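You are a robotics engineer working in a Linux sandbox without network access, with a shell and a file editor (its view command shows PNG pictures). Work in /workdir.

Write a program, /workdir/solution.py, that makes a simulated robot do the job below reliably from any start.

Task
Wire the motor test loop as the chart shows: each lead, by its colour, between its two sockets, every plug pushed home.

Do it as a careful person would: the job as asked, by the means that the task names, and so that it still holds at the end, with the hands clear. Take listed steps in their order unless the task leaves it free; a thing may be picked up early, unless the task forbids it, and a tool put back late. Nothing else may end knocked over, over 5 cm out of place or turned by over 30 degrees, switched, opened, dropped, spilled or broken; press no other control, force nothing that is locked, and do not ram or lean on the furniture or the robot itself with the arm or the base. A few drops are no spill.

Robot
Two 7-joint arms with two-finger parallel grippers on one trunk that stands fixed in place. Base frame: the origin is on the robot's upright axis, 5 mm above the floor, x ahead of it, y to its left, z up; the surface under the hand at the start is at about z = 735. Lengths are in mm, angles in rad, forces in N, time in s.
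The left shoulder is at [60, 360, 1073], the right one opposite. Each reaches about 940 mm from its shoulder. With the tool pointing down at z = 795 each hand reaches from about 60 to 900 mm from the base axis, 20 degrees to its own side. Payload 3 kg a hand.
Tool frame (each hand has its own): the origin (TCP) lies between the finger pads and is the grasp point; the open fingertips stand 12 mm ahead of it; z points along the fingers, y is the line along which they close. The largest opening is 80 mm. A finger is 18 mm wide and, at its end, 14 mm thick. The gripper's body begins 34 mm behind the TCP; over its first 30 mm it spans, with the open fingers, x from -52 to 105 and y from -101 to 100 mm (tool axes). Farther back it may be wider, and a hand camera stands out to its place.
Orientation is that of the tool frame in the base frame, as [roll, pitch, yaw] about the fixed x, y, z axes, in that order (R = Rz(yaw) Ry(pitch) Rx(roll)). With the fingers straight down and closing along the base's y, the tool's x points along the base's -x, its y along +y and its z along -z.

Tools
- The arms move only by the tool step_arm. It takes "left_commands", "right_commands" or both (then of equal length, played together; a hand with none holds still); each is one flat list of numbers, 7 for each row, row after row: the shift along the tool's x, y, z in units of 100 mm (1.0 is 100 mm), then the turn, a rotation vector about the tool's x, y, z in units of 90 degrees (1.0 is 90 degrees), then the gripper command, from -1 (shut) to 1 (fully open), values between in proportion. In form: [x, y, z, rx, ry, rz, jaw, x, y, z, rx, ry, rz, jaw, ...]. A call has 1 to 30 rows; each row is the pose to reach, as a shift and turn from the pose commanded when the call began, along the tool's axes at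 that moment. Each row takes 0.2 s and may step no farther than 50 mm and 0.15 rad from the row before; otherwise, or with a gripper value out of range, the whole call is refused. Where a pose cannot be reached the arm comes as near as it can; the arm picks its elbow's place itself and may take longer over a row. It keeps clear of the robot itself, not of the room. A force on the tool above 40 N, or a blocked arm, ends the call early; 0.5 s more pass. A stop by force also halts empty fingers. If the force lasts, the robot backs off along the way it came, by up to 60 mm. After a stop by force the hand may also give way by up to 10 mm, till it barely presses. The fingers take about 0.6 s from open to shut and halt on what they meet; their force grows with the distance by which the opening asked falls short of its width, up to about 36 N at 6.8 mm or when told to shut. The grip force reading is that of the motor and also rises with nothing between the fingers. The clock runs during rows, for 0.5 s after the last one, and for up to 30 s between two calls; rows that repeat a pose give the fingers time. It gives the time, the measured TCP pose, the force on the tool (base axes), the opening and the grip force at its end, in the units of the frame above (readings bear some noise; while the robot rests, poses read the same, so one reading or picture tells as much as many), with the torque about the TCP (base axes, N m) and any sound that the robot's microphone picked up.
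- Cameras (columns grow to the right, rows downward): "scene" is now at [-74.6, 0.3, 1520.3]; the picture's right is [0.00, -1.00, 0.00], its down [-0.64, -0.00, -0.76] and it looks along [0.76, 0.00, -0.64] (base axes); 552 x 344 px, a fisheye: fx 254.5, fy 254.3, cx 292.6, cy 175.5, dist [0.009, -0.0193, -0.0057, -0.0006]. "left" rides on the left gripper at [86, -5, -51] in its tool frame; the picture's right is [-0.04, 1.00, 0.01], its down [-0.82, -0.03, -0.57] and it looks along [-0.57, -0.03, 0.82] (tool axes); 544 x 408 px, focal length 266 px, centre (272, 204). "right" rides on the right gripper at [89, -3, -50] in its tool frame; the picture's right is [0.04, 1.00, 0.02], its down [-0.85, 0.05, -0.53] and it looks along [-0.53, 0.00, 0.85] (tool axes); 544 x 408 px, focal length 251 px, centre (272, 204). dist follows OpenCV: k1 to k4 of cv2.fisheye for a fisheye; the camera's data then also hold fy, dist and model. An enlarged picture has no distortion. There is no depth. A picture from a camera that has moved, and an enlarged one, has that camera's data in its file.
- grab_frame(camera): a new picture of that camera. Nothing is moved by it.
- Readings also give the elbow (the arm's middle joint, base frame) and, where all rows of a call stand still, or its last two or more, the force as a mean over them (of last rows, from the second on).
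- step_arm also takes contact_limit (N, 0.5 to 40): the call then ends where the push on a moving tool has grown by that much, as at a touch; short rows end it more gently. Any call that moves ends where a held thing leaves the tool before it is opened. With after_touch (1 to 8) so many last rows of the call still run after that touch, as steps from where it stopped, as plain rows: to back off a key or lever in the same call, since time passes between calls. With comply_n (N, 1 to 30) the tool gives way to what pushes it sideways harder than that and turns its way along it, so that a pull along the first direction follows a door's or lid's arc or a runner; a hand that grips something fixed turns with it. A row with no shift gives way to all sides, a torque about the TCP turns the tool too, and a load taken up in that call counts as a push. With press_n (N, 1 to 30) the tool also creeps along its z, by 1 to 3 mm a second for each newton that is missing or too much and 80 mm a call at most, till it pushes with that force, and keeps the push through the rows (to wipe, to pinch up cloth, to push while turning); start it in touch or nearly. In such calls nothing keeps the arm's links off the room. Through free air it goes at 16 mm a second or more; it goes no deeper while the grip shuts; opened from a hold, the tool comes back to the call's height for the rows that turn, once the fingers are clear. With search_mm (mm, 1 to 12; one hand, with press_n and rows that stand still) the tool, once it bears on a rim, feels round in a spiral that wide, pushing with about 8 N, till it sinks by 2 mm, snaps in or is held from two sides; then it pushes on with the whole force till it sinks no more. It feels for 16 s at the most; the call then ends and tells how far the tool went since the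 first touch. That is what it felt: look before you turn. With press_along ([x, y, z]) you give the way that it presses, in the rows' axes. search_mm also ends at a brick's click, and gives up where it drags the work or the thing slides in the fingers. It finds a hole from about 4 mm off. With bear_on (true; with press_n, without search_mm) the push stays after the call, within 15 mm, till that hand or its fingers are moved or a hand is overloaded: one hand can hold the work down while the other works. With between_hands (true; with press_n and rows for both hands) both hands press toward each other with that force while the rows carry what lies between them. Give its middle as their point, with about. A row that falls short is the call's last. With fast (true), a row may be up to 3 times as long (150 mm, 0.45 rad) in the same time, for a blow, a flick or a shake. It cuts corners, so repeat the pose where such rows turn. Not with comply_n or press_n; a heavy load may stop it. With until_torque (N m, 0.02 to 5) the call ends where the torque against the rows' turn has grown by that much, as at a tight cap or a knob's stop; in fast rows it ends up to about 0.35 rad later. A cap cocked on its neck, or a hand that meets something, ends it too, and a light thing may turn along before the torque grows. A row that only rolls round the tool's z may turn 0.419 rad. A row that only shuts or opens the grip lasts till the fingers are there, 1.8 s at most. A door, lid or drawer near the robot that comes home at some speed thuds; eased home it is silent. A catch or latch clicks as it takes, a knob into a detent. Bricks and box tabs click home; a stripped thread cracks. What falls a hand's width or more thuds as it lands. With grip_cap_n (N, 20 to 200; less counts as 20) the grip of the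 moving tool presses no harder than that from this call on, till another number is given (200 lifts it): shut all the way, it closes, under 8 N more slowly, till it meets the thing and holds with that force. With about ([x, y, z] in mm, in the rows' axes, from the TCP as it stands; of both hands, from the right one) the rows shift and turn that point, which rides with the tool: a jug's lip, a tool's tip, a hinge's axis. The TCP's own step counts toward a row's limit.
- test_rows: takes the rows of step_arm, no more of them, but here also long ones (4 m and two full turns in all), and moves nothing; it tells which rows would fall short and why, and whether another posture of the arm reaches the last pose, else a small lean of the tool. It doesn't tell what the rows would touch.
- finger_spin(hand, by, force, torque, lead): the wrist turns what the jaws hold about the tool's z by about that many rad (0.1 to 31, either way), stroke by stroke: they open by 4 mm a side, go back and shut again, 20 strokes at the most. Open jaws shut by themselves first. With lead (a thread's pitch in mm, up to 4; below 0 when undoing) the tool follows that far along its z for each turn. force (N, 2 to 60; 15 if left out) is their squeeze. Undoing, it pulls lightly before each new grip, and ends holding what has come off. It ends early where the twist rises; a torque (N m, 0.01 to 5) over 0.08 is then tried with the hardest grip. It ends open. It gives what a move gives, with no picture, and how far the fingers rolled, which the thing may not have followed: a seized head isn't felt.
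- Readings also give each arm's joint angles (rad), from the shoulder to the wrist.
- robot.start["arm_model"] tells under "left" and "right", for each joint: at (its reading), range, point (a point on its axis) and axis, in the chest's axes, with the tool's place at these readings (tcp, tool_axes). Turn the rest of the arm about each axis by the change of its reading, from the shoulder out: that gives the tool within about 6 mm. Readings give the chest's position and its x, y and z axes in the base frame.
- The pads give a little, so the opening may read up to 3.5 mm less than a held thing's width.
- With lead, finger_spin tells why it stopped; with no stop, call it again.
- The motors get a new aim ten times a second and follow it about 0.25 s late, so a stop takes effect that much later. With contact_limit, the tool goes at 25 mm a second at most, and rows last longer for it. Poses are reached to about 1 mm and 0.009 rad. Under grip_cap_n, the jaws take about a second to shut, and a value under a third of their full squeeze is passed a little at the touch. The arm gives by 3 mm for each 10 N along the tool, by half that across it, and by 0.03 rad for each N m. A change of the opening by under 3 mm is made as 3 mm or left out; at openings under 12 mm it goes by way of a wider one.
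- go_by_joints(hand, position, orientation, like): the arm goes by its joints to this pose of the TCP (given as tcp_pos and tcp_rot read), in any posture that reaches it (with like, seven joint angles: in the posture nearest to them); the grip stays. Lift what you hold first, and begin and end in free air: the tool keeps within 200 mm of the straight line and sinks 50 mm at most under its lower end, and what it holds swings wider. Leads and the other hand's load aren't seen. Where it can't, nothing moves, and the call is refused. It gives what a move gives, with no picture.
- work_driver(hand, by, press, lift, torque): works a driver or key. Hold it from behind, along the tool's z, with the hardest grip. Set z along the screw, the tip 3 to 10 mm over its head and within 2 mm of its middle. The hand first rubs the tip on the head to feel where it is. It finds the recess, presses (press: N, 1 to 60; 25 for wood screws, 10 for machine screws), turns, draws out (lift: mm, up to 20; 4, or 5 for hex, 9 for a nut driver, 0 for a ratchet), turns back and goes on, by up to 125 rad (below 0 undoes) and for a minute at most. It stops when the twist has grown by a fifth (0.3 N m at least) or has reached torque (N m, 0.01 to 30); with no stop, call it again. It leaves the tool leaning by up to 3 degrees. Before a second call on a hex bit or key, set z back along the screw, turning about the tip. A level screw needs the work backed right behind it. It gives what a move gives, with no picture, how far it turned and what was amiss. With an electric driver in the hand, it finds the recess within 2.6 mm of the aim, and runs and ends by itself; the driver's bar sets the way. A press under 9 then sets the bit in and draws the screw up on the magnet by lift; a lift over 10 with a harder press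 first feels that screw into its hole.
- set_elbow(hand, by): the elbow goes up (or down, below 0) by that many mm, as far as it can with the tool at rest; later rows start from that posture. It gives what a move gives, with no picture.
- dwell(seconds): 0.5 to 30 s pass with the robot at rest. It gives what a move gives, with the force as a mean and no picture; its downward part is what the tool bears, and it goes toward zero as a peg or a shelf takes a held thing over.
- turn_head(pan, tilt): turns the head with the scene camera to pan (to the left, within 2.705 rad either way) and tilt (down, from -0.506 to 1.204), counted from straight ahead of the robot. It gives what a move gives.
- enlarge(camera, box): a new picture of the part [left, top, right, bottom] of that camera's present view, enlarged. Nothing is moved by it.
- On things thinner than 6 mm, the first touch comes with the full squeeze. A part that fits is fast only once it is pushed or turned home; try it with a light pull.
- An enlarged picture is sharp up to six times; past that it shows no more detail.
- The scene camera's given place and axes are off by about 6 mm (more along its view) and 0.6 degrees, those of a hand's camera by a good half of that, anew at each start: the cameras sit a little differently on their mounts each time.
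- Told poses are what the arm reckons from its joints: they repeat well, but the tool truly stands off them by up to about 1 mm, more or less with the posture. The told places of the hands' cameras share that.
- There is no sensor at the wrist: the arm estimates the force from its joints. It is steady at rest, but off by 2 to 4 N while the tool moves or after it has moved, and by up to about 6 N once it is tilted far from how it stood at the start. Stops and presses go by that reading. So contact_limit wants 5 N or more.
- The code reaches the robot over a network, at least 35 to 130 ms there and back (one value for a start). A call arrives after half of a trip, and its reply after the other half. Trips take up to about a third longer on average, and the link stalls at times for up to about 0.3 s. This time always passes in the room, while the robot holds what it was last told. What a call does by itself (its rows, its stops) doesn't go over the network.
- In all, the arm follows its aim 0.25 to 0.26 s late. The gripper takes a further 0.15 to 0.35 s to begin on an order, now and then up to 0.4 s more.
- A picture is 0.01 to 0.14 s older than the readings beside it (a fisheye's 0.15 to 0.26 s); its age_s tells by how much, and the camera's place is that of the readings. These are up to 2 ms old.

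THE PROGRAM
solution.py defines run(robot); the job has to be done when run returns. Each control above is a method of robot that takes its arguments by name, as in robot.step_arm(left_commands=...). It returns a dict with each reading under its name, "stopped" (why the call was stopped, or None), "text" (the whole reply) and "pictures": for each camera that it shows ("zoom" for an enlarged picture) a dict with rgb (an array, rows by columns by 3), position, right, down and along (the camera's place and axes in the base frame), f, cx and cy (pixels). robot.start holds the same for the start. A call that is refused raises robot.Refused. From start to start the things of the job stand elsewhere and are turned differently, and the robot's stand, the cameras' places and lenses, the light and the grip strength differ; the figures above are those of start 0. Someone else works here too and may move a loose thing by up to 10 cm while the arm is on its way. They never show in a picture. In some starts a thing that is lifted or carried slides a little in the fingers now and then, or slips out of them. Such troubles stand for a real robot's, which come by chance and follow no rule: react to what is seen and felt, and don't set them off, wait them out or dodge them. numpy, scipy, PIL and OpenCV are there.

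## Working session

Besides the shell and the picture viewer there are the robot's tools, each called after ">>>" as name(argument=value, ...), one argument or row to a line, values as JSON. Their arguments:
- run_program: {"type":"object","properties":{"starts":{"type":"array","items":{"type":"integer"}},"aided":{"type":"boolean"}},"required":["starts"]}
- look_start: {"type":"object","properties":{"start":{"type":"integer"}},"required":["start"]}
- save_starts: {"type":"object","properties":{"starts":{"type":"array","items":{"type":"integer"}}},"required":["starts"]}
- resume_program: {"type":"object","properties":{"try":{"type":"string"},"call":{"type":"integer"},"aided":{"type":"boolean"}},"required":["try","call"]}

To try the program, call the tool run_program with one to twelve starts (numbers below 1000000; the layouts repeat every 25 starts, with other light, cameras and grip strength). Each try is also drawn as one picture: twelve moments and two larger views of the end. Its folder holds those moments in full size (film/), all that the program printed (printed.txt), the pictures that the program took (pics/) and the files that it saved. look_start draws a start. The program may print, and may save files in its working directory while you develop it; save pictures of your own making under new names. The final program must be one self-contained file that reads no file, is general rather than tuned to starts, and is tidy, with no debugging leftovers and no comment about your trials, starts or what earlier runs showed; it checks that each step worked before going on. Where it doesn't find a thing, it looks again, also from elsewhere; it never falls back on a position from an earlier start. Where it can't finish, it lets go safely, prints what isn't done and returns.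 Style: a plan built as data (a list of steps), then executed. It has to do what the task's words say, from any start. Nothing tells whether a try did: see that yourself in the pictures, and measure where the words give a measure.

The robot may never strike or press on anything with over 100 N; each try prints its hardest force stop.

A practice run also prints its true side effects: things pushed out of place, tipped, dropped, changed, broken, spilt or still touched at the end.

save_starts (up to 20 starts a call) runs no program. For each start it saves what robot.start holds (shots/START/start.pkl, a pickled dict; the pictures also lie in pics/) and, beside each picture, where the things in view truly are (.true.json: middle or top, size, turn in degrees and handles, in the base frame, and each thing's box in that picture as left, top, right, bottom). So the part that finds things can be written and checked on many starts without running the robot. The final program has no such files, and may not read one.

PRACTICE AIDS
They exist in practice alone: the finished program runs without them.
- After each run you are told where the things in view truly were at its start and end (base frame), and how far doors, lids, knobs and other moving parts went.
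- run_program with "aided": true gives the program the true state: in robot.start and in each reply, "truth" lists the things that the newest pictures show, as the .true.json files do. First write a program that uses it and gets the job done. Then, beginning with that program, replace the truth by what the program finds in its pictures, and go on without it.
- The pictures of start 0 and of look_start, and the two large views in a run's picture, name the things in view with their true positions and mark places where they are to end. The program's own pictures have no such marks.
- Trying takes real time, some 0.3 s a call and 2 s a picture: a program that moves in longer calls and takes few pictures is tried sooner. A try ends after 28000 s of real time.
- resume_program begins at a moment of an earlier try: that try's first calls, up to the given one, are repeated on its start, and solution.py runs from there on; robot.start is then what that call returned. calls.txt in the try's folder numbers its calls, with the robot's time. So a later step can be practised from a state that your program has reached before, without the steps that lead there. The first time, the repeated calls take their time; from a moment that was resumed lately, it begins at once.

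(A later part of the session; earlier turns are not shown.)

View /workdir/dev/v1.png

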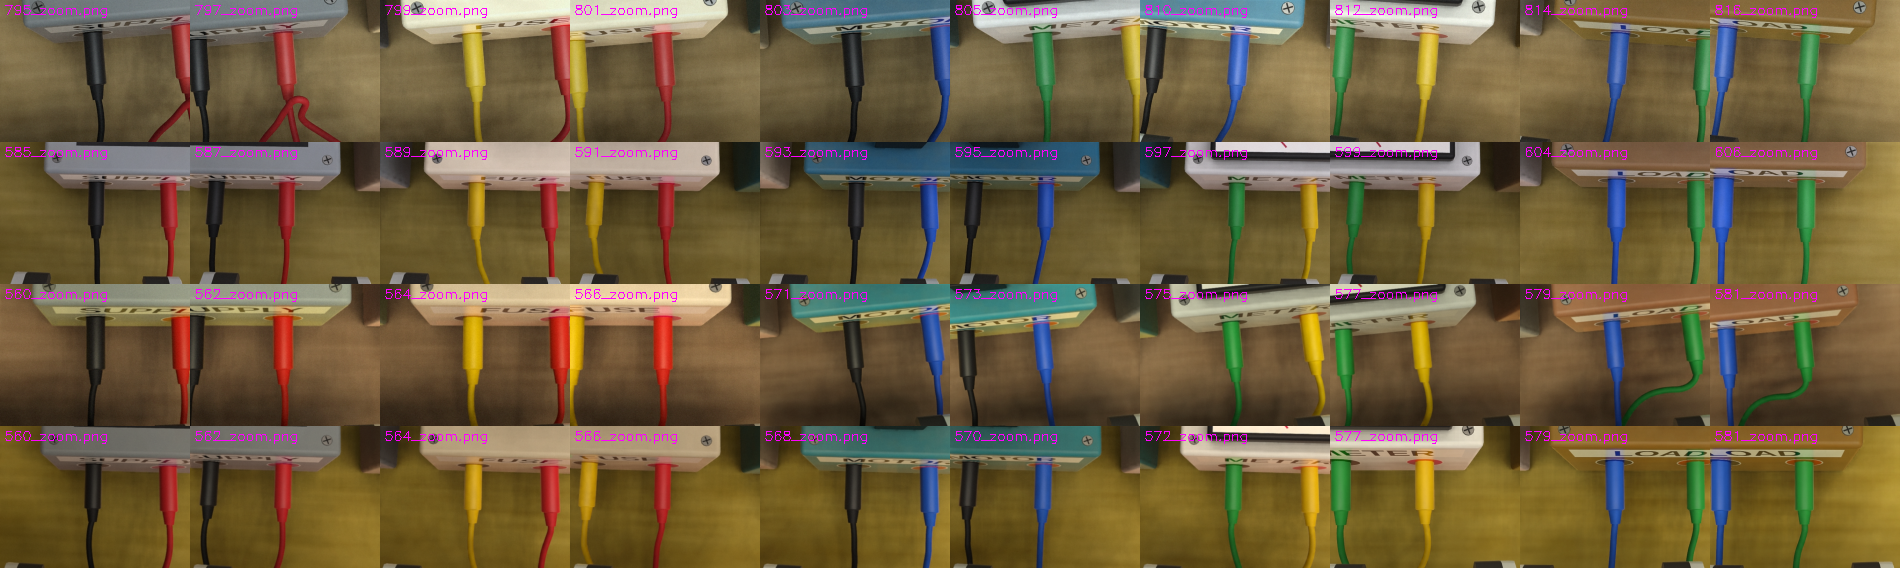

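View /workdir/dev/v2.png

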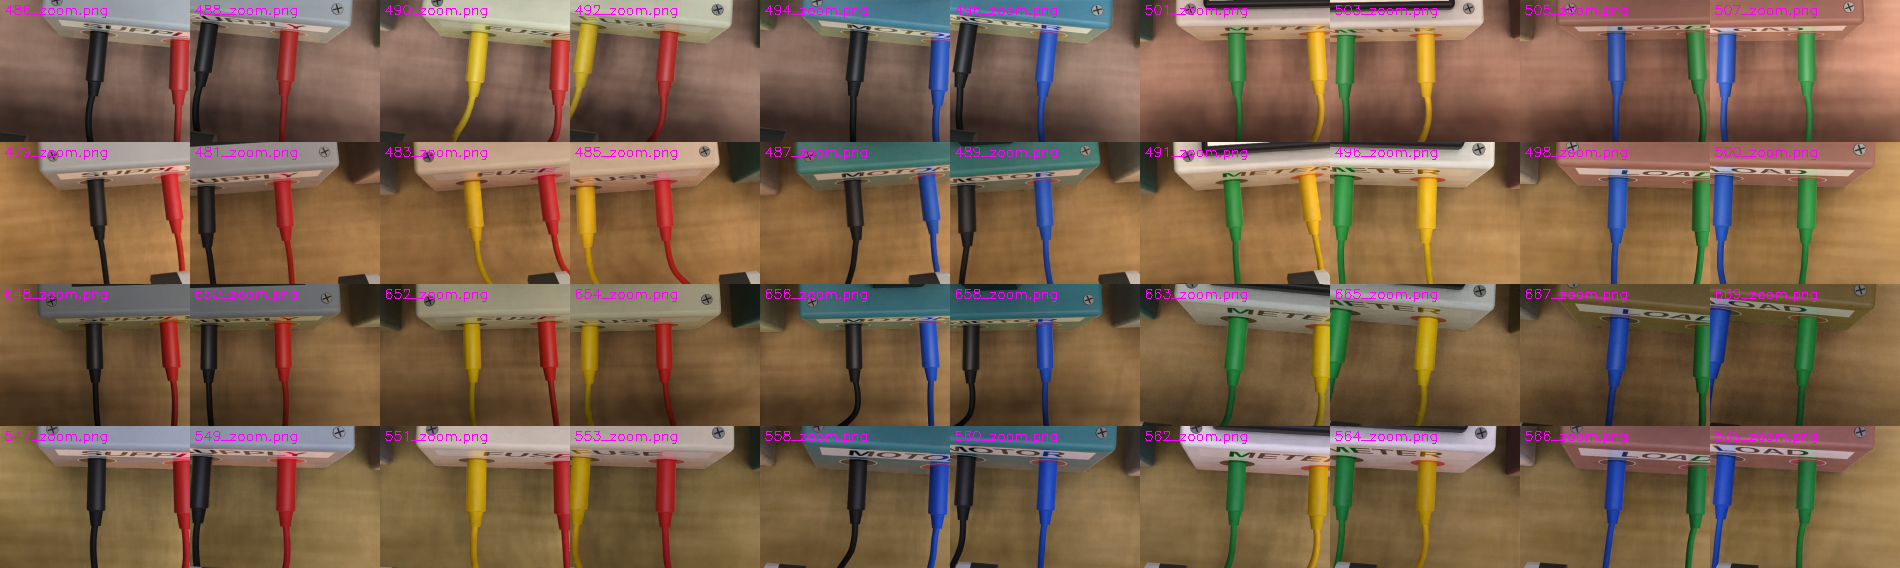

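```bash
cd /workdir && sed -n 520,1000p solution.py
```

```text
        for plug in sorted(found, key=lambda plug: -plug.score):
            taken = [other.behind(distance) for other in plugs for distance in (14, 28, 42)]
            if plug.score > 0.55 and all(length(plug.behind(BARREL / 2) - spot) > 9 for spot in taken):
                plugs.append(plug)
        return plugs

    def plug_scores(self, poses, present, absent):
        """How well plugs fit whose barrels have these middles and headings (x, y, heading)."""
        middles = np.column_stack([poses[:, :2], np.full(len(poses), self.low[2])])
        ahead, aside = along(poses[:, 2]), across(poses[:, 2])
        slant = (middles - self.eye) / (self.eye[2] - self.low[2])
        wide = PLUG_RADIUS * np.hypot(1, (slant * aside).sum(1))
        long = BARREL / 2 + 0.7 * PLUG_RADIUS * np.abs((slant * ahead).sum(1))

        def probe(image, spots):
            """Spots are given in half lengths and half widths of the barrel as it is seen."""
            return self.at(image, middles[:, None] + (ahead * long[:, None])[:, None] * spots[:, :1]
                           + (aside * wide[:, None])[:, None] * spots[:, 1:])

        stations = np.linspace(-0.75, 0.75, 6)
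        bends = np.linspace(-1.9, 1.9, 31)
        cord = np.column_stack([-1.57 - 0.93 * np.cos(bends), 2.3 * np.sin(bends)])
        parts = [
            probe(present, grid(stations, [-0.75, 0.75])).mean(1),
            probe(present, grid([0.9], [-0.5, 0, 0.5])).mean(1),
            probe(present, grid([-1.1, -1.3, -1.5], [0])).mean(1),
            (np.minimum(probe(present, cord) / 0.8, 1) * np.minimum(1.2 - 0.25 * np.abs(bends), 1)).max(1),
            probe(absent, grid(stations, [-1.3, 1.3])).mean(1),
            probe(absent, grid([1.12, 1.25], [-0.7, 0.7])).mean(1),
            probe(absent, grid([2.3], np.linspace(-1, 1, 7))).min(1) * 0.35 + 0.65,
        ]
        return np.prod(np.clip(parts, 0.02, 1), axis=0) ** 0.5

    def trace(self, colour):
        """Points along a cord, its headings there (either way round), and the links between them.

        Links also span the stretches on which the cord is hidden.
        """
        if colour not in self.traces:
            own = self.labels == COLOURS.index(colour)
            ridge = blur(own, 1.5 / self.cell)
            crest = ridge > np.maximum(0.45, 0.93 * ndimage.maximum_filter(ridge, int(3 / self.cell) | 1))
            cells = np.argwhere(own & crest)
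            cells = cells[np.argsort(-blur(own, 2.5 / self.cell)[tuple(cells.T)])]
            cells = cells[np.unique(cells // round(7 / self.cell), axis=0, return_index=True)[1]]
            dx, dy = np.gradient(ridge)
            twice = [blur(part, 3 / self.cell)[tuple(cells.T)] for part in (2 * dx * dy, dx * dx - dy * dy)]
            points = self.points(cells)
            gaps = length(points[:, None] - points)
            between = points[:, None] + (points - points[:, None]) * np.linspace(0.1, 0.9, 9)[:, None, None, None]
            covered = self.at(self.distances_to(self.labels != TABLE), between).max(0) < 2.5
            links = np.where(gaps < np.where(covered, 220, 22), gaps + 0.2 * np.maximum(gaps - 14, 0), 0)
            self.traces[colour] = points, np.arctan2(*twice) / 2 + np.pi / 2, sparse.csr_matrix(links)
        return self.traces[colour]

    def cord(self, colour, start):
        """The part of a lead that can be followed from the point start."""
        points, headings, links = self.trace(colour)
        if not len(points):
            return Cord(points, headings, np.zeros(0))
        points = self.seen_at(points, self.bench.table_z + CORD_RADIUS)
        gaps = length((points - start)[:, :2])
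        distances = csgraph.dijkstra(links, indices=gaps.argmin()) + gaps.min()
        points, headings, distances = (values[np.isfinite(distances)] for values in (points, headings, distances))
        steps, gains = points - points[:, None], distances - distances[:, None]
        near = (length(steps) < 22) & (np.abs(gains) < 30)
        away = (np.einsum("ijk,ik->ij", steps, along(headings)) * gains * near).sum(1) > 0
        return Cord(points, wrap(headings + np.pi * away), distances)

    def clearances(self, colour):
        """Two images: the distance to the lead of this colour, and to everything else."""
        if colour not in self.distances:
            own = self.labels == COLOURS.index(colour)
            odd = (self.labels == OTHER) | (self.labels == BLACK)
            odd = grow(shrink(odd & ~grow(own, 4 / self.cell), 1.1 / self.cell), 1.1 / self.cell)
            foreign = (odd | ((self.labels < BLACK) & ~own)).astype(np.uint8)
            for other in set(COLOURS) - {colour}:
                points, _, links = self.trace(other)
                solid = ((links > 0).sum(1) - (links > 14).sum(1)).A1 > 0
                for ends in np.transpose(csgraph.minimum_spanning_tree(links[solid][:, solid]).nonzero()):
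                    first, last = np.round(self.indices(points[solid][ends])[:, ::-1]).astype(int).tolist()
                    cv2.line(foreign, first, last, 1, round(3 / self.cell))
            foreign[self.labels == UNSEEN] = 0
            self.distances[colour] = self.distances_to(own), self.distances_to(foreign > 0)
        return self.distances[colour]

    def distances_to(self, mask):
        return np.minimum(cv2.distanceTransform((~mask).astype(np.uint8), cv2.DIST_L2, 5) * self.cell, 999)


class Skyline:
    """The heights above the table that a hand has to clear: boxes, seated plugs, other things."""

    CELL = 2.0
    LOW = np.array([-520.0, -700.0])
    SHAPE = (380, 750)

    def __init__(self, bench, survey, seated):
        self.bench = bench
        cells = self.LOW + np.indices(self.SHAPE).transpose(1, 2, 0) * self.CELL
        floor = bench.world(np.dstack([cells, np.zeros(self.SHAPE)]))
        heights = 38.0 * (survey.at(survey.bulky.astype(np.float32), floor) > 0.5)
        plugs = [(foot + [-BARREL - CONE - 12, -7, 0], foot + [0, 7, PLUG_RADIUS])
                 for foot in bench.local(bench.sockets[list(seated)])]
        for low, high in bench.blocks() + plugs:
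            under = ((cells >= low[:2]) & (cells <= high[:2])).all(-1)
            heights[under] = np.maximum(heights[under], high[2])
        self.heights = cv2.dilate(heights, disc(5 / self.CELL))

    def clears(self, points):
        """Whether all points, along the last axis but one, are above what stands there."""
        local = self.bench.local(points)
        cells = np.clip(np.round((local[..., :2] - self.LOW) / self.CELL), 0, np.subtract(self.SHAPE, 1)).astype(int)
        heights = self.heights[cells[..., 0], cells[..., 1]]
        return ((heights == 0) | (local[..., 2] > heights + 3)).all(-1)


# ---------------------------------------------------------------- the robot

FINGER_TIP, FINGER_HALF_WIDTH, FINGER_THICKNESS = 12.0, 9.0, 14.5
SIDE_FORCE, REST_FORCE, TOUCH_FORCE, SNAG_FORCE, ENTRY_FORCE = 2, 4, 6, 9, 10
PARK_JOINTS = [-0.19, -0.24, 0.0, 2.31, 0.0, 1.07, -1.76]


def tool_axes(heading, tilt):
    """Tool rotation(s) with the camera towards heading and the fingers tilted that way too."""
    level, tilt = along(heading), np.asarray(tilt, float)[..., None]
    x = np.cos(tilt) * level + np.sin(tilt) * UP
    z = np.sin(tilt) * level - np.cos(tilt) * UP
    return np.stack([x, np.cross(z, x), z], -1)


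def finger_drop(tilt):
    """How far the lowest edge of the fingers is below the TCP."""
    return FINGER_TIP * np.cos(tilt) + FINGER_HALF_WIDTH * np.abs(np.sin(tilt))


def finger_hulls(opening):
    """Corner points of the two fingers, in the tool's axes."""
    finger = np.vstack([grid([-9, 9], [0, FINGER_THICKNESS], [FINGER_TIP, -5]), grid([-11, 11], [10, 27], [-24, -35])])
    return [(finger + [0, opening / 2, 0]) * [1, side, 1] for side in (-1, 1)]


@dataclass(frozen=True)
class Pose:
    position: np.ndarray
    heading: float  # not wrapped: it also tells which way round the wrist is turned
    tilt: float

    @property
    def axes(self):
        return tool_axes(self.heading, self.tilt)

    def shifted(self, by):
        return replace(self, position=self.position + by)

    def at_z(self, z):
        return self.shifted((z - self.position[2]) * UP)

    def leaned(self, by, about):
        """The pose after tilting further about a fixed point."""
        pose = replace(self, tilt=self.tilt + by)
        return replace(pose, position=about + pose.axes @ self.axes.T @ (self.position - about))


def interpolate(poses, step, turn=0.13):
    """The poses after the first, with as many between them as the step and the turn call for."""
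    path = []
    for a, b in zip(poses, poses[1:]):
        shift, swing, lean = b.position - a.position, b.heading - a.heading, b.tilt - a.tilt
        count = int(max(length(shift) / step, np.hypot(swing, lean) / turn)) + 1
        path += [Pose(a.position + part * shift, a.heading + part * swing, a.tilt + part * lean)
                 for part in np.arange(1, count + 1) / count]
    return path


def enlarge(robot, camera, size, pixel, zoom, square=False):
    half = (np.full(2, size[0]) if square else np.asarray(size)) / zoom / 2
    middle = np.clip(pixel, half, size - half)
    return robot.enlarge(camera=camera, box=np.r_[middle - half, middle + half].tolist())["pictures"]["zoom"]


class Head:
    """The scene camera, a fisheye of which only enlarged, undistorted parts are used."""

    def __init__(self, robot):
        self.robot = robot
        self.frame = None
        self.shift, self.turn = np.zeros(3), np.zeros(3)

    def aim(self, pan, tilt):
        self.robot.turn_head(pan=float(pan), tilt=float(tilt))
        self.robot.dwell(seconds=0.5)
        self.frame = self.robot.grab_frame(camera="scene")["pictures"]["scene"]

    def look(self, point, zoom):
        frame = View(self.frame, self.shift, self.turn)
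        local = (point - frame.origin) @ frame.axes
        radius = max(length(local[:2]), 1e-6)
        angle = np.arctan2(radius, local[2])
        angle *= 1 + sum(k * angle ** (2 * i + 2) for i, k in enumerate(self.frame.get("dist", ())))
        pixel = frame.centre + frame.focal * angle * local[:2] / radius
        return View(enlarge(self.robot, "scene", frame.size, pixel, zoom, square=True), self.shift, self.turn)

    def register(self, picture, pixels, points):
        """Correct the camera's place so that the points fall on their pixels."""
        def misfit(guess):
            misses = View(picture, guess[:3], guess[3:]).project(points) - pixels
            return np.r_[misses.ravel() / 0.5, guess[:3] / 6, guess[3:] / 0.01]

        fit = optimize.least_squares(misfit, np.zeros(6), x_scale=[6] * 3 + [0.01] * 3, loss="soft_l1").x
        self.shift, self.turn = fit[:3], fit[3:]


class Arm:
    """One arm with its gripper and camera."""

    def __init__(self, robot, name):
        self.robot, self.name = robot, name
        self.side = 1 if name == "left" else -1
        self.reply = robot.start
        self.shoulder = np.add(robot.start["chest position"], robot.start["arm_model"][name]["point"][0])
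        self.park_pose = Pose(self.shoulder + [460, self.side * 90, 10], self.side * np.pi / 2, 0.0)
        self.asked_opening = self.opening
        self.sounds = []
        self.take_measured_as_aim()
        frame = View(robot.start["pictures"][name])
        self.frame = frame
        self.camera_axes = self.axes.T @ frame.axes
        self.camera_place = self.axes.T @ (frame.origin - self.position)
        self.camera_shift = np.zeros(3)

    # Readings

    @property
    def position(self):
        return np.array(self.reply[f"{self.name}_tcp_pos"])

    @property
    def axes(self):
        return Rotation.from_euler("xyz", self.reply[f"{self.name}_tcp_rot"]).as_matrix()

    @property
    def heading(self):
        return float(self.wrist_heading(heading_of(self.axes[:, 1]) + np.pi / 2, self.position))

    @property
    def tilt(self):
        return float(np.arctan2(self.axes[:, 2] @ along(self.heading), -self.axes[2, 2]))

    @property
    def opening(self):
        return self.reply[f"{self.name}_opening"]

    @property
    def force(self):
        return np.array(self.reply[f"{self.name}_wrist_force"])

    @property
    def is_shut(self):
        return self.asked_opening == 0

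    @property
    def is_cramped(self):
        """Whether the forearm has rolled over, so that the wrist bends the way in which it has little range."""
        roll, bend = self.reply[f"{self.name}_joint angles"][4:6]
        return abs(roll) > 2.2 and bend < -0.2

    def last_heard(self, *kinds):
        """The latest of these sounds since the arm's sounds were cleared; else None."""
        return next((sound for sound in reversed(self.sounds) if sound in kinds), None)

    def to_base(self, points):
        return self.position + np.asarray(points) @ self.axes.T

    def to_tool(self, points):
        return (np.asarray(points) - self.position) @ self.axes

    def take_measured_as_aim(self):
        self.aim, self.aim_axes = Pose(self.position, self.heading, self.tilt), self.axes

    # Reach and shape

    def wrist_heading(self, heading, position):
        """The heading, give or take full turns, that is nearest the middle of the wrist's range."""
        middle = heading_of(position - self.shoulder) + self.side * 1.95
        return middle + wrap(heading - middle)

    def strain(self, position, heading, tilt):
        """0 for an easy pose, 1 and more where the arm is too stretched or the wrist too twisted."""
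        fingers = tool_axes(heading, tilt)[..., 2]
        span = self.shoulder - (position - 210 * fingers)
        axial = (span * fingers).sum(-1)
        stretch = np.hypot(axial, np.sqrt(np.maximum(length(span) ** 2 - axial ** 2, 0)) - 88)
        twist = np.abs(heading - heading_of(position - self.shoulder) - self.side * 1.95)
        return np.maximum(np.maximum((stretch - 640) / 66, (twist - 2.1) / 0.45), 0)

    def shape(self, opening=24):
        """Points on the outside of the hand, in the tool's axes."""
        width = np.linspace(-102, 102, 17)
        camera = self.camera_place + grid([-16, 0, 16], [-16, 0, 16], [-30, 0]) @ self.camera_axes.T
        return np.vstack([*finger_hulls(opening), camera, grid([-20, 0, 20], width, [-34]),
                          grid([-26, 26], width, [-65]), grid([-32, 32], width[::2], [-100]),
                          grid([-53], [-18, 0, 18], [-44, -85])])

    def passes(self, skyline, poses, opening=24):
        """Whether the hand, and a plug in it, stay clear of what stands along this way."""
        shape = np.vstack([self.shape(opening), [[28, 0, 30]]])
        path = [poses[0]] + interpolate(poses, 12)
        return skyline.clears(np.vstack([pose.position + shape @ pose.axes.T for pose in path]))

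    def can_follow(self, poses):
        rows = self.rows(interpolate([self.aim, *poses], 400, 0.9))
        try:
            return "short" not in self.robot.test_rows(**rows)["text"]
        except self.robot.Refused:
            return False

    # Moves

    def rows(self, poses):
        rows = [np.r_[(pose.position - self.aim.position) @ self.aim_axes / 100,
                      Rotation.from_matrix(self.aim_axes.T @ pose.axes).as_rotvec() / (np.pi / 2),
                      np.clip(self.asked_opening / 40 - 1, -1, 1)] for pose in poses]
        return {f"{self.name}_commands": np.concatenate(rows).tolist()}

    def send(self, poses, **options):
        """Play one call's rows; tells whether they ran to their end."""
        self.reply = self.robot.step_arm(**self.rows(poses), **options)
        self.sounds += re.findall("[a-z]+", str(self.reply.get("heard", "")))
        whole = not self.reply["stopped"] and "out of reach" not in self.reply["text"]
        if whole and "press_n" not in options:
            self.aim, self.aim_axes = poses[-1], poses[-1].axes
        else:
            self.take_measured_as_aim()
        return whole

    def try_move(self, *poses, step=40, opening=None, **options):
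        if opening is not None:
            self.asked_opening = opening
        path = interpolate([self.aim, *poses], step)
        return all(self.send(path[i:i + 22], **options) for i in range(0, len(path), 22))

    def move(self, *poses, **options):
        if not self.try_move(*poses, **options):
            raise Setback(f"the {self.name} arm did not get there ({self.reply['stopped'] or 'out of reach'})")

    def set_opening(self, opening):
        self.try_move(self.aim, opening=opening)

    def spread(self, openings):
        """Open the hand by stages; it goes back to the first if a finger comes up against something."""
        self.set_opening(openings[0])
        unloaded = self.force
        for opening in openings[1:]:
            self.set_opening(opening)
            if length(self.force - unloaded) > REST_FORCE:
                self.set_opening(openings[0])
                return

    def press(self, direction, force, rows, to=None, **options):
        """Push along a direction for some rows, in the first of which the hand may go to another pose."""
        poses = interpolate([self.aim, to or self.aim], 0.5)
        poses += poses[-1:] * (rows - len(poses))
        self.send(poses, press_n=force, press_along=(direction @ self.aim_axes).tolist(), **options)

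    def park(self, clear_z, backward):
        """Go up to clear_z and out of the scene camera's way, backing off if need be, and into the usual posture."""
        if self.aim is self.park_pose:
            return
        for _ in range(4):
            if (self.try_move(self.aim.at_z(max(clear_z, self.aim.position[2])))
                    and self.try_move(self.park_pose, step=48)):
                break
            self.try_move(self.aim.shifted(50 * backward + 10 * UP), step=15, contact_limit=SNAG_FORCE)
        else:
            if self.position[2] < clear_z - 30:
                raise Setback(f"the {self.name} arm cannot get clear")
        try:
            self.reply = self.robot.go_by_joints(
                hand=self.name, position=self.park_pose.position.tolist(), like=PARK_JOINTS,
                orientation=Rotation.from_matrix(self.park_pose.axes).as_euler("xyz").tolist())
        except self.robot.Refused:
            pass
        self.take_measured_as_aim()
        if length(self.position - self.park_pose.position) < 3:
            self.aim, self.aim_axes = self.park_pose, self.park_pose.axes

    # Camera

    def look(self, point=None, zoom=1):
        if point is None:
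            return View(self.robot.grab_frame(camera=self.name)["pictures"][self.name], self.camera_shift)
        local = (self.to_tool(point) - self.camera_place) @ self.camera_axes - self.camera_shift
        pixel = self.frame.centre + self.frame.focal * local[:2] / local[2]
        return View(enlarge(self.robot, self.name, self.frame.size, pixel, zoom), self.camera_shift)

    def hooked_fingers(self, colour, bench):
        """The fingers, by the sign of their y, on which a cord hangs after a lead of this colour was let go."""
        view, pad = self.look(), [0, self.opening / 2, 0]
        return {side for side in (-1, 1)
                if cord_on_finger(view, colour, lambda points: self.to_base((points + pad) * [1, side, 1]), bench)}

    def calibrate_camera(self):
        """Correct the camera's place by where it sees the fingers; tells whether that worked."""
        view = View(self.look(self.to_base([5, 0, 3]), 2.1).picture)
        shift = finger_shift(view, self.position, self.axes, self.opening)
        if shift is not None:
            self.camera_shift = shift
        return shift is not None


# ---------------------------------------------------------------- choosing what to do with a lead

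PLUG_TILTS = np.radians([30, 44])  # tilts at which a hand can push a plug home without meeting a box
GRIP_BEHIND = 19.0  # from the barrel's front to the middle of the grip
STANDOFF = 75.0  # how far short of home the hand stops to look at socket and plug
USABLE_LENGTH = 440.0  # from a seated plug's tail to the front of the other plug
HANG_HEIGHT, TOUCHDOWN_HEIGHT = 545.0, 500.0  # of a hand from which a whole lead hangs
OVERHANG = 62.0  # how far beside the fingers a cord hangs down
CARRY_HEIGHT, CLEAR_HEIGHT = 62.0, 150.0  # of the TCP: above the leads, and above everything
RELAY_COST, RAKE_COST = 3.0, 7.5  # against 0 for taking a free plug straight to its socket


@dataclass(frozen=True)
class Grasp:
    arm: Arm
    pose: Pose  # with the fingers on the table
    opening: float  # 0 for shut fingers that rake the lead along
    point: np.ndarray  # on the lead
    lead_heading: float  # of the lead there, towards the plug's pin
    to_front: float  # along the lead from there to the barrel's front
    cost: float

    @property
    def is_rake(self):
        return self.opening == 0

    @property
    def on_barrel(self):
        return self.to_front < BARREL

    @property
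    def flip(self):
        """0 if the plug is on the camera's side of the hand, else half a turn."""
        return np.pi * (np.cos(self.pose.heading - self.lead_heading) < 0)

    @property
    def can_plug(self):
        return self.on_barrel and not self.flip and self.pose.tilt >= PLUG_TILTS[0]


@dataclass(frozen=True)
class Transfer:
    """Take a lead along a way: to a socket, or to a place where it is better to take."""
    planner: object
    grasp: Grasp
    way: list
    cost: float
    socket: int = None


@dataclass
class Seat:
    """What is known of a plug that an arm has put into a socket."""
    arm: Arm
    snapped: bool = False
    is_doubted: bool = False  # since some plug was heard to come loose


@dataclass
class Lead:
    colour: str
    sockets: list
    seated: dict = field(default_factory=dict)  # socket -> Seat
    setbacks: list = field(default_factory=list)  # grasps that came to nothing
    taken_at: list = field(default_factory=list)  # where, since one of its plugs last went home
    moved_last: bool = False
    tries: int = 0  # since a plug last went home

    @property
```

```bash
cd /workdir && sed -n 1000,1480p solution.py
```

```text
    @property
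    def open_sockets(self):
        return [socket for socket in self.sockets if socket not in self.seated]

    @property
    def is_connected(self):
        return not self.open_sockets and all(seat.snapped and not seat.is_doubted for seat in self.seated.values())


def low_stretch(tilt, height):
    """From where to where, ahead of the TCP, fingertips on the table are lower than height."""
    slope, way = np.tan(np.abs(tilt)) + 1e-6, np.where(tilt < 0, -1, 1)
    edge = FINGER_TIP * np.sin(tilt) - way * FINGER_HALF_WIDTH * np.cos(tilt)
    return edge - way * height * slope, edge + way * np.minimum(height / slope, 2 * FINGER_HALF_WIDTH * np.cos(tilt))


def cheapest(things):
    return sorted(things, key=lambda thing: thing.cost)


class Planner:
    """Finds the transfers that would bring one lead on, and what they cost."""

    def __init__(self, survey, skyline, arms, lead):
        self.survey, self.skyline, self.arms, self.lead = survey, skyline, arms, lead
        self.bench = bench = survey.bench
        self.inward = along(bench.heading)
        self.anchor = bench.sockets[min(lead.seated)] - 45 * self.inward if lead.seated else None
        self.plugs = survey.plugs(lead.colour)[:len(lead.open_sockets)]
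        self.foreign = survey.clearances(lead.colour)[1]
        self.edge = survey.distances_to(~survey.on_table)

    def offers(self):
        """Pairs of a rank and a transfer, the lowest rank first; None stands for "nothing lower follows".

        A lead that has been begun goes first, then those that lie close along the boxes.
        """
        depth = max((-self.bench.local(plug.behind(GRIP_BEHIND))[0] for plug in self.plugs), default=0)
        begun = self.lead.seated or self.lead.moved_last
        delay = (-6 if begun else np.clip(depth - 40, 0, 130) / 6 + depth / 100) + self.lead.tries ** 2 / 3

        def ranked(least, find):
            yield delay + least, None
            yield from ((delay + transfer.cost, transfer) for transfer in cheapest(find()))

        kinds = (0, self.direct_transfers), (RELAY_COST, self.relays), (RAKE_COST, self.rakes)
        return heapq.merge(*(ranked(*kind) for kind in kinds), key=lambda offer: offer[0])

    def direct_transfers(self):
        return [t for plug in self.plugs for t in self.pluggings(self.barrel_grasps(self.survey, self.arms, plug))]

    def relays(self):
        found = [self.barrel_grasps(self.survey, self.arms, plug) for plug in self.plugs]
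        found += [self.cord_grasps(self.survey, self.arms, cord) for cord in self.loose_ends()]
        return [transfer for grasps in found for transfer in self.layings(grasps)]

    def revised(self, transfer, table):
        """What the same hand could do in place of a transfer, going by the map of a closer look."""
        grasp, colour, arms = transfer.grasp, self.lead.colour, [transfer.grasp.arm]
        plugs = sorted(table.plugs(colour), key=lambda plug: length(plug.behind(grasp.to_front) - grasp.point) - 100 * plug.score)
        grasps = self.barrel_grasps(table, arms, plugs[0]) if plugs else []
        direct = self.pluggings(grasps)
        if any(transfer.cost < RELAY_COST for transfer in direct):
            return cheapest(direct)
        if grasp.on_barrel:
            by_cord = self.cord_grasps(table, arms, table.cord(colour, plugs[0].front)) if plugs else []
            return cheapest(direct + self.layings(grasps) + self.layings(by_cord))
        cord = table.cord(colour, grasp.point)
        turns = wrap(2 * (cord.headings - grasp.lead_heading)) / 2
        cord = Cord(cord.points, grasp.lead_heading + turns,
                    grasp.to_front - (cord.points - grasp.point) @ along(grasp.lead_heading))
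        near = (length(cord.points - grasp.point) < 30) & (np.abs(turns) < 0.8)
        return cheapest(self.layings(self.cord_grasps(table, arms, cord.where(near))))

    def loose_ends(self):
        """The cord, once from each loose end. Where no plug is seen, the end is where the cord is lost."""
        survey, colour = self.survey, self.lead.colour
        ends = [survey.cord(colour, plug.front) for plug in self.plugs]
        points = survey.trace(colour)[0]
        if len(points) and len(ends) < len(self.lead.open_sockets):
            known = ends[0] if ends else survey.cord(colour, np.median(points, axis=0) if self.anchor is None else self.anchor)
            while len(ends) < len(self.lead.open_sockets):
                known = survey.cord(colour, known.points[known.distances.argmax()])
                ends.append(replace(known, distances=known.distances + 15))
        return ends

    # Taking hold

    def grasps(self, table, arms, cord, radius, styles):
        """The grasps that are free and in reach, the best first.

        Each style (turn of the hand from the lead, tilt, opening, cost) is tried at each point.
        """
        place, style = grid(range(len(cord.points)), range(len(styles))).astype(int).T
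        points, headings, to_front = cord.points[place], cord.headings[place], cord.distances[place]
        turn, tilt, opening, cost = np.asarray(styles)[style].T
        ahead, aside = along(headings + turn), across(headings + turn)
        positions = self.bench.at_height(points - ahead * np.mean(low_stretch(tilt, radius), axis=0)[:, None],
                                         finger_drop(tilt)[:, None])
        stations = np.linspace(*low_stretch(tilt, radius / 2 + 4), 4).T

        def room(distances, offsets):
            offsets = np.hstack([offsets, -offsets])
            spots = (positions[:, None, None] + ahead[:, None, None] * stations[:, :, None, None]
                     + aside[:, None, None] * offsets[:, None, :, None])
            return table.at(distances, spots).min((1, 2))

        own, foreign = table.clearances(self.lead.colour)
        under = opening[:, None] / 2 + np.linspace(0, FINGER_THICKNESS, 4)
        spare = room(foreign, np.hstack([under, opening[:, None] / 2 * np.linspace(0.1, 0.85, 4)]))
        astride = room(own, under + (3 if radius > CORD_RADIUS else 0))
        cost = cost + np.maximum(8 - spare, 0) ** 2 / 12 + np.maximum(3 - astride, 0) * 0.6
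        cost += np.maximum(to_front - 60, 0) / 70 + self.penalty(points, tilt)
        found = []
        for arm, width in itertools.product(arms, np.unique(opening)):
            wrist = arm.wrist_heading(headings + turn, positions)
            strain = arm.strain(positions, wrist, tilt)
            good = np.flatnonzero((opening == width) & (strain < 1) & (spare > 1) & (astride > 0.8))
            hands = positions[good, None] + arm.shape(width) @ tool_axes(wrist[good], tilt[good]).transpose(0, 2, 1)
            found += [Grasp(arm, Pose(positions[i], wrist[i], tilt[i]), width, points[i], headings[i],
                            to_front[i], cost[i] + strain[i]) for i in good[self.skyline.clears(hands)]]
        return cheapest(found)

    def penalty(self, points, tilt):
        """The added cost of trying again what has failed before."""
        return sum((length(points - failed.point) < 18) * (0.8 + 0.8 * (tilt == failed.pose.tilt))
                   for failed in self.lead.setbacks)

    def barrel_grasps(self, table, arms, plug):
        """A barrel that the shutting fingers have to turn also moves on, so it is taken nearer its front."""
        leans = [(0, PLUG_TILTS[0], 0), (0, PLUG_TILTS[1], 0.6), (0, 0, 0), (np.pi, 0, 0), (np.pi, PLUG_TILTS[0], 0.3)]
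        axis = plug.behind(np.linspace(0, BARREL + CONE, 9)[:, None])
        propped = 1.5 * (table.at(table.clearances(plug.colour)[1], axis).min() < 3)
        found = []
        for skew, opening, more in ((0, 22, 0), (0, 19, 0.4), (0, 16, 1.0), (20, 28, 0.6), (38, 40, 1.6), (52, 56, 2.8)):
            styles = [(flip + way * np.radians(skew), tilt, opening, cost + more + propped)
                      for flip, tilt, cost in leans for way in {1, 1 - 2 * (skew > 0)}]
            to_front = GRIP_BEHIND - skew / 10
            barrel = Cord(plug.behind(to_front)[None], np.array([plug.heading]), np.array([to_front]))
            found += self.grasps(table, arms, barrel, PLUG_RADIUS, styles)
        return cheapest(found)

    def cord_grasps(self, table, arms, cord):
        """Beside the boxes the hand only fits at a slant to the cord, which turns as the fingers shut."""
        styles = [(flip + way * np.radians(skew), np.radians(tilt), opening, (skew / 45) ** 2 + abs(tilt) / 40)
                  for flip in (0, np.pi) for tilt in (0, -15, 15, 30, 44)
                  for skew, opening in ((0, 15), (25, 25), (45, 38), (58, 52), (68, 72)) for way in {1, 1 - 2 * (skew > 0)}]
        cord = cord.where((cord.distances > BARREL + CONE + 16) & (cord.distances < 270))
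        grasps = self.grasps(table, arms, cord, CORD_RADIUS, styles) if len(cord.points) else []
        return [grasp for grasp in grasps if grasp.to_front > BARREL + CONE + 4 + grasp.opening / 2]

    def rakes(self):
        """Transfers that draw the cord away from the boxes with the shut fingertips."""
        bench, survey, found = self.bench, self.survey, []
        lanes = np.linspace(-30, 30, 11)
        runs = np.arange(0, 66, 5.0)
        for cord in self.loose_ends():
            cord = cord.where((bench.local(cord.points)[:, 0] > -90) & (cord.distances > 45) & (cord.distances < 270)
                              & (np.abs(np.sin(cord.headings - bench.heading)) > 0.75))
            for point, heading, distance in zip(cord.points, cord.headings, cord.distances):
                swept = grid(runs, lanes, [0])
                swept[:, 0] = np.abs(swept[:, 1]) * 0.4 - swept[:, 0]
                free = np.minimum.accumulate(survey.at(self.foreign, point + swept @ bench.axes).reshape(len(runs), -1).min(1))
                run = max(runs[free > 16].max(initial=0), 25)
                spare = survey.at(self.foreign, point + grid([4, 10, 16], [-14, 0, 14], [0]) @ bench.axes).min()
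                slant = 14 * abs(np.tan(heading - bench.heading + np.pi / 2))
                cost = RAKE_COST + distance / 120 + max(16 - free[5], 0) / 6 + (65 - run) / 30 + 3 * (spare < 2)
                for arm, tilt, gap in itertools.product(self.arms, PLUG_TILTS, (9, 5, 2)):
                    position = bench.at_height(point + (gap + slant - low_stretch(tilt, 0)[0]) * self.inward, finger_drop(tilt))
                    pose = Pose(position, arm.wrist_heading(bench.heading, position), tilt)
                    strain = arm.strain(position, pose.heading, tilt)
                    if strain < 1 and self.skyline.clears(position + arm.shape(0) @ pose.axes.T):
                        grasp = Grasp(arm, pose, 0, point, heading, distance,
                                      cost + strain + tilt / 2 + (9 - gap) ** 2 / 30 + self.penalty(point, tilt))
                        found.append(Transfer(self, grasp, [pose.shifted(-(run + gap) * self.inward)], grasp.cost))
        return cheapest(found)[:3]

    # Going to a socket

    def home_pose(self, arm, socket, tilt):
        """About where the hand is when its plug is home, or None if it cannot get there."""
        position = self.bench.sockets[socket] - GRIP_BEHIND * self.inward + (finger_drop(tilt) - PLUG_RADIUS) * UP
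        pose = Pose(position, arm.wrist_heading(self.bench.heading, position), tilt)
        return pose if arm.strain(position, pose.heading, tilt) < 1 else None

    def pluggings(self, grasps):
        """Transfers that take a plug to a socket, for the best grasp of each arm and tilt.

        The first plug of a lead is lifted till the lead hangs free, and the other one is landed on a free spot.
        """
        best, found = {}, []
        for grasp in grasps:
            if grasp.can_plug:
                best.setdefault((grasp.arm, grasp.pose.tilt), grasp)
        for grasp, socket in itertools.product(best.values(), self.lead.open_sockets):
            arm, home = grasp.arm, self.home_pose(grasp.arm, socket, grasp.pose.tilt)
            if home is None:
                continue
            cost = grasp.cost + arm.strain(home.position, home.heading, home.tilt)
            last = [home.shifted(-STANDOFF * self.inward + 15 * UP)]
            rest = [other for other in self.lead.open_sockets if other != socket]
            if rest:
                more, poses = self.landing(grasp, home, rest[0])
                cost, last = cost + more, poses + last
            else:
                cost += 4 * (abs(home.heading - grasp.pose.heading) > 3.6)
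            if np.isfinite(cost):
                found.append(Transfer(self, grasp, self.carrying(arm, grasp.pose, last), cost, socket))
        return found

    def carrying(self, arm, start, last):
        """The way from start through the last poses, over the lowest safe height."""
        z = max(self.bench.table_z + CARRY_HEIGHT, start.position[2])
        while not arm.passes(self.skyline, [start.at_z(z), last[0].at_z(max(z, last[0].position[2]))]):
            z += 12
        return [start.at_z(z), last[0].at_z(max(z, last[0].position[2])), *last]

    # Putting a plug down

    def spot_costs(self, points, headings, sockets, scatter):
        """The cost of leaving a plug, give or take scatter, at each point with each heading."""
        bench, survey = self.bench, self.survey
        cost = np.full(len(points), np.inf)
        for taker, socket, tilt in itertools.product(self.arms, sockets, PLUG_TILTS):
            if self.home_pose(taker, socket, tilt):
                positions, tilts = bench.at_height(points, finger_drop(tilt)), np.full(len(points), tilt)
                wrist = taker.wrist_heading(headings, positions)
                strain = np.max([taker.strain(positions, wrist + play, tilts) for play in (-0.3, 0.3)], axis=0)
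                fits = (strain < 1) & (np.abs(wrist - bench.heading) < np.pi)
                way = length(points - bench.sockets[socket])
                cost = np.minimum(cost, np.where(fits, strain + way / 500 + 2 * (tilt - PLUG_TILTS[0]), np.inf))
        turn = np.minimum(np.abs(wrap(headings - bench.heading)) + 0.4, np.pi / 2)
        cost[-bench.local(points)[:, 0] < np.maximum(102 * np.sin(turn), 50) + scatter] = np.inf
        cost[survey.at(self.edge, points) < 35 + scatter] = np.inf
        cost += np.maximum(110 - survey.at(survey.distances_to(survey.bulky), points), 0) / 40
        patch = grid([-14, 0, 16], [-22, -11, 0, 11, 22])
        patches = points[:, None] + along(headings)[:, None] * patch[:, :1] + across(headings)[:, None] * patch[:, 1:]
        return cost + 4 * np.exp(-survey.at(self.foreign, patches).min(1) / scatter)

    def landing(self, grasp, home, rest):
        """The cost and the poses of hanging the lead free and landing its tail for the socket rest."""
        bench, arm = self.bench, grasp.arm
        spots = grid(np.arange(-215, -60, 10), np.arange(-340, 381, 10), [0])
        points, beside = bench.world(spots), spots[:, 1] - bench.local(home.position)[1]
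        headings = bench.heading + np.arctan2(beside / 2, spots[:, 0] + 300)
        hands = bench.at_height(points + OVERHANG * self.inward, HANG_HEIGHT)
        strain = arm.strain(hands, np.full(len(hands), home.heading), np.full(len(hands), home.tilt))
        cost = self.spot_costs(points, headings, [rest], 25) + np.where(strain < 1, 0.5 * strain, np.inf)
        cost[(np.abs(beside) < 80) | (length(points - home.position) > USABLE_LENGTH - 70)] = np.inf
        cost += 1.5 * (beside * bench.local(bench.sockets[rest] - home.position + bench.origin)[1] < 0)
        best = cost.argmin()
        hang = replace(home, position=hands[best])
        touchdown = hang.at_z(bench.table_z + TOUCHDOWN_HEIGHT)

        # The lead is drawn out along itself, so the hand rises close to where it took hold.
        way = length(hands - grasp.point) + 1000 * (strain > 0.7) + 2 * np.abs(spots[:, 0] + 160)
        top = replace(home, position=hands[(way + 3 * np.maximum(np.abs(spots[:, 1]) - bench.half_length, 0)).argmin()])
        return 0.5 * cost[best], [top, hang, touchdown, touchdown.shifted(-130 * (along(headings[best]) + UP))]

    def laying(self, grasp, start=None):
        """The transfer that lays the grasped end where a hand can take it to its socket; else None.

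        start is the hand's pose if it has carried the lead off already.
        """
        bench, survey, arm, tilt = self.bench, self.survey, grasp.arm, grasp.pose.tilt
        start = start or grasp.pose
        spots = grid(np.arange(-250, -60, 12), np.arange(-336, 373, 12), np.radians(np.arange(-120, 121, 20)))
        points, headings = bench.world(spots * [1, 1, 0]), bench.heading + spots[:, 2]
        trail = grasp.to_front - GRIP_BEHIND
        cost = self.spot_costs(points, headings, self.lead.open_sockets, 14 + trail / 6)
        points, headings, cost = (values[np.isfinite(cost)] for values in (points, headings, cost))

        # The hand sets the dangling plug on its spot, and lays the cord down as it backs away.
        height = finger_drop(tilt) + 22 + trail
        tops = bench.at_height(points - min(0.8 * trail, OVERHANG) * along(headings), height)
        drops = bench.at_height(points - trail * along(headings), finger_drop(tilt))
        wrist, tilts = arm.wrist_heading(headings + grasp.flip, drops), np.full(len(points), tilt)
        strain = np.maximum(arm.strain(drops, wrist, tilts), arm.strain(tops, wrist, tilts))
        cost += np.where(strain < 1, 0.5 * strain, np.inf) + (wrist - start.heading) ** 2 / 8
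        cost += length(drops - start.position) / 500 + np.maximum(22 - survey.at(self.foreign, drops), 0) / 30
        cost += sum(0.7 * (length(points - earlier) < 90) for earlier in self.lead.taken_at)
        cost[survey.at(self.edge, drops) < 25] = np.inf
        if self.anchor is not None:
            taut = np.maximum(length(drops - self.anchor), length(tops - self.anchor)) + grasp.to_front - USABLE_LENGTH
            cost[taut > 0] = np.inf

        # A cord that is left bent or pushed together springs back and takes the plug along.
        before, behind = (survey.cord(self.lead.colour, grasp.point + way * along(grasp.lead_heading)) for way in (15, -20))
        if start is grasp.pose and len(before.points) == len(behind.points) > 0:
            cord = before.where(before.distances >= behind.distances)
            if len(cord.points):
                lie = drops - cord.points[np.abs(cord.distances - 190).argmin()]
                cost += 0.6 * wrap(headings - heading_of(lie)) ** 2 + np.maximum(130 - length(lie), 0) / 60
        for i in np.argsort(cost)[:200]:
            top, goal = Pose(tops[i], wrist[i], tilt), Pose(drops[i], wrist[i], tilt)
            if np.isfinite(cost[i]) and arm.passes(self.skyline, [top, goal]):
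                way = self.carrying(arm, start or grasp.pose, [top, goal])
                return Transfer(self, grasp, way, RELAY_COST + grasp.cost + 0.5 * cost[i])
        return None

    def layings(self, grasps):
        """Transfers that lay the lead down, for the best grasp of each arm and way round."""
        best = {}
        for grasp in grasps:
            if grasp.cost < grasps[0].cost + 2.5:
                best.setdefault((grasp.arm, grasp.flip), grasp)
        return [transfer for transfer in map(self.laying, best.values()) if transfer]


# ---------------------------------------------------------------- the job

LOOK_OPENING, LOOK_TILT = 60.0, np.radians(40)
PUSHES = ((26, 0.0), (28, 0.035), (28, -0.07), (30, 0.035))  # the force, and how far the hand leans meanwhile
# Where the pin is aimed, to the left of the hole and above it; the plug is looked at anew before each group.
AIMS = (((0, 0), (0, -2.2), (0, 2.2)), ((0, 0), (2, 0), (-2, 0)), ((0, -4.4), (0, 4.4)))
CAUGHT_DEPTH, GUIDED_DEPTH = 2.2, 6.0  # of a pin that has found its hole, and of one that only needs pushing
LARGEST_GAP = 3.0  # that a picture may show between a box and a plug that has snapped in
FACE_HIDDEN_TILT = np.radians(48.6)  # a held plug that is level only beyond this tilt hides its face from the camera
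MOST_TRANSFERS = 45


@dataclass(frozen=True)
class Hold:
    """A plug as it was taken from the table."""
    arm: Arm
    colour: str
    front: np.ndarray  # of the barrel, in the tool's axes
    tilt: float  # of the hand


def sits_within(tilt, level_tilt, down, up):
    """Whether a held plug is level at most so many degrees beyond tilt, and short of the least usual one."""
    return PLUG_TILTS[0] - np.radians(up) < level_tilt < tilt + np.radians(down)


class Job:
    """The robot, what it has found out, and the steps that it can take."""

    def __init__(self, robot):
        self.robot = robot
        self.head = Head(robot)
        self.arms = [Arm(robot, "left"), Arm(robot, "right")]
        self.bench = None
        self.skyline = None
        self.sighting = None  # the picture in which the boxes were found, and the sockets' pixels
        self.leads = []
        self.sockets_for = {}  # arm -> the sockets' places as that arm reckons them
        self.transfers_left = MOST_TRANSFERS

    @property
    def inward(self):
        return along(self.bench.heading)

    @property
    def seated(self):
        return {socket: seat for lead in self.leads for socket, seat in lead.seated.items()}

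    @property
    def unconnected(self):
        done = [lead.colour for lead in self.leads if lead.is_connected]
        return [colour for colour in COLOURS if colour not in done]

    def facing_boxes(self, arm, position, tilt):
        return Pose(position, arm.wrist_heading(self.bench.heading, position), tilt)

    def park(self, but=None):
        table_z, inward = (self.bench.table_z, self.inward) if self.bench else (ROUGH_TABLE_Z, along(0))
        for arm in self.arms:
            if arm is not but:
                arm.park(table_z + CLEAR_HEIGHT, -inward)

    # Finding things

    def find_boxes(self):
        for pan, tilt in ((0.04, 0.68), (0.15, 0.62), (-0.1, 0.72), (0.45, 0.68), (-0.4, 0.68)):
            self.head.aim(pan, tilt)
            near = 800 * along(pan) + (ROUGH_TABLE_Z + SOCKET_HEIGHT) * UP
            view = self.head.look(near, 2.6)
            pixels = find_terminals(view, near, SOCKET_RADIUS, (112, 152), 0.365)
            if pixels is not None:
                self.bench = Bench(view.on_plane(pixels, near))
                self.sighting = view.picture, pixels
                return
        raise Setback("the row of boxes is not to be seen")

    def read_chart(self):
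        for aside, zoom in ((0, 3.6), (100, 5), (-100, 5), (0, 5), (280, 3.6), (-280, 3.6)):
            near = self.bench.world([280, aside, 170])
            view = self.head.look(near, zoom)
            terminals = find_terminals(view, near, 7.0, (62, 104), 0.42)
            wiring = terminals is not None and read_wiring(view, terminals)
            if wiring:
                self.leads = [Lead(colour, sockets) for colour, sockets in wiring.items()]
                return
        raise Setback("the chart cannot be read")

    def sweep_stops(self, arm, back, height):
        """Poses along the row, from the arm's own end, each with the boxes to either side of it."""
        middles = self.bench.local(self.bench.sockets)[:, 1].reshape(BOXES, 2).mean(1)
        stops = np.r_[middles[0] + 45, (middles[1:] + middles[:-1]) / 2, middles[-1] - 45]
        for stop, aside in list(enumerate(stops))[::arm.side]:
            pose = self.facing_boxes(arm, self.bench.world([-back, aside, height]), LOOK_TILT)
            if arm.strain(pose.position, pose.heading, pose.tilt) < 1:
                yield pose, [box for box in (stop - 1, stop)[::arm.side] if 0 <= box < BOXES]

    def sight_sockets(self, arm, back, height):
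        """The sockets that one hand's camera can place from two sides, by their numbers."""
        guesses = self.bench.sockets
        sights = [[] for _ in guesses]
        offset, shifts = np.zeros(3), []
        for pose, boxes in self.sweep_stops(arm, back, height):
            if not arm.try_move(pose, opening=40):
                break
            if len(shifts) < 2 and arm.calibrate_camera():
                shifts.append(arm.camera_shift)
            for box in boxes:
                view = arm.look(guesses[2 * box:2 * box + 2].mean(0) + offset, 2)
                for number in (2 * box, 2 * box + 1):
                    seen = find_socket(view, guesses[number] + offset, self.bench.heading, number % 2, 56)
                    if seen is not None:
                        sights[number].append((view.picture, view.project(seen)))
                        offset = (seen - guesses[number]) * 0.7
        self.park()
        if not shifts:
            raise Setback(f"the {arm.name} camera does not make out its fingers")
        arm.camera_shift = np.mean(shifts, axis=0)
        found = {}
        for number, pairs in enumerate(sights):
            views = [(View(picture, arm.camera_shift), pixel) for picture, pixel in pairs]
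            if len(views) > 1:
                point, miss = meet([v.origin for v, _ in views], [v.origin + v.rays(pixel) for v, pixel in views])
                if miss < 2.5:
                    found[number] = point
        return found

    def measure_sockets(self):
        """Sweep along the row with each hand's camera; every sweep betters the aim of the next."""
        found = {arm: {} for arm in self.arms}
        for back, height in ((122, 75), (150, 80), (122, 70), (135, 90), (100, 70)):
            for arm in self.arms:
                found[arm] = {**self.sight_sockets(arm, back, height), **found[arm]}
                offsets = [place - self.bench.sockets[n] for n, place in found[arm].items()]
                self.bench = Bench(self.bench.sockets + np.median(offsets or [0], axis=0))
            places = [[own[n] for own in found.values() if n in own] for n in range(2 * BOXES)]
            if all(places):
                self.bench = Bench([np.mean(place, axis=0) for place in places])
                self.head.register(*self.sighting, self.bench.sockets)
                for arm, own in found.items():
                    self.sockets_for[arm] = [own.get(n, shared) for n, shared in enumerate(self.bench.sockets)]
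                return
        raise Setback("not all sockets can be measured")

    def survey(self, arm=None):
        """Map the table with the scene camera, or one side of it with that arm's camera."""
        self.park()
        bench, hulls = self.bench, self.seated_hulls()
        if arm is None:
            views = [self.head.look(bench.world([-130, aside, 0]), 5.2) for aside in (60, -230, 360)]
        else:
            middle = bench.world([-140, 55 + arm.side * 190, 0])
            arm.move(self.facing_boxes(arm, middle + 350 * UP, np.radians(35)), opening=80)
            views = [arm.look(middle + aside * bench.axes[1], 2) for aside in (0, -220, 220)]
            hulls += [arm.to_base(finger) for finger in finger_hulls(arm.opening)]
            self.park()
        corners = bench.world(grid([-420, 75], [-460, 580], [0]))
        if bench.outline is None:
            bench.outline = TableMap(bench, views, corners, 1.0, 3.5).table_outline()
        table = TableMap(bench, views, corners, 1.0, 3.5, hulls)
        self.skyline = Skyline(bench, table, self.seated)
        return table

    def feel_table(self):
        """Better the table's height: each hand touches the freest spot on its side."""
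        survey, bench, rises = self.survey(), self.bench, []
        free = survey.distances_to(survey.labels != TABLE)
        for arm in self.arms:
            spots = bench.world(grid(np.arange(-250, -80, 10), arm.side * np.arange(0, 330, 10), [FINGER_TIP]))
            spot = spots[survey.at(free, spots).argmax()]
            pose = Pose(spot, arm.wrist_heading(bench.heading + np.pi, spot), 0.0)
            rises.append(self.touch_down(arm, pose, 15, 8))
            self.park()
```

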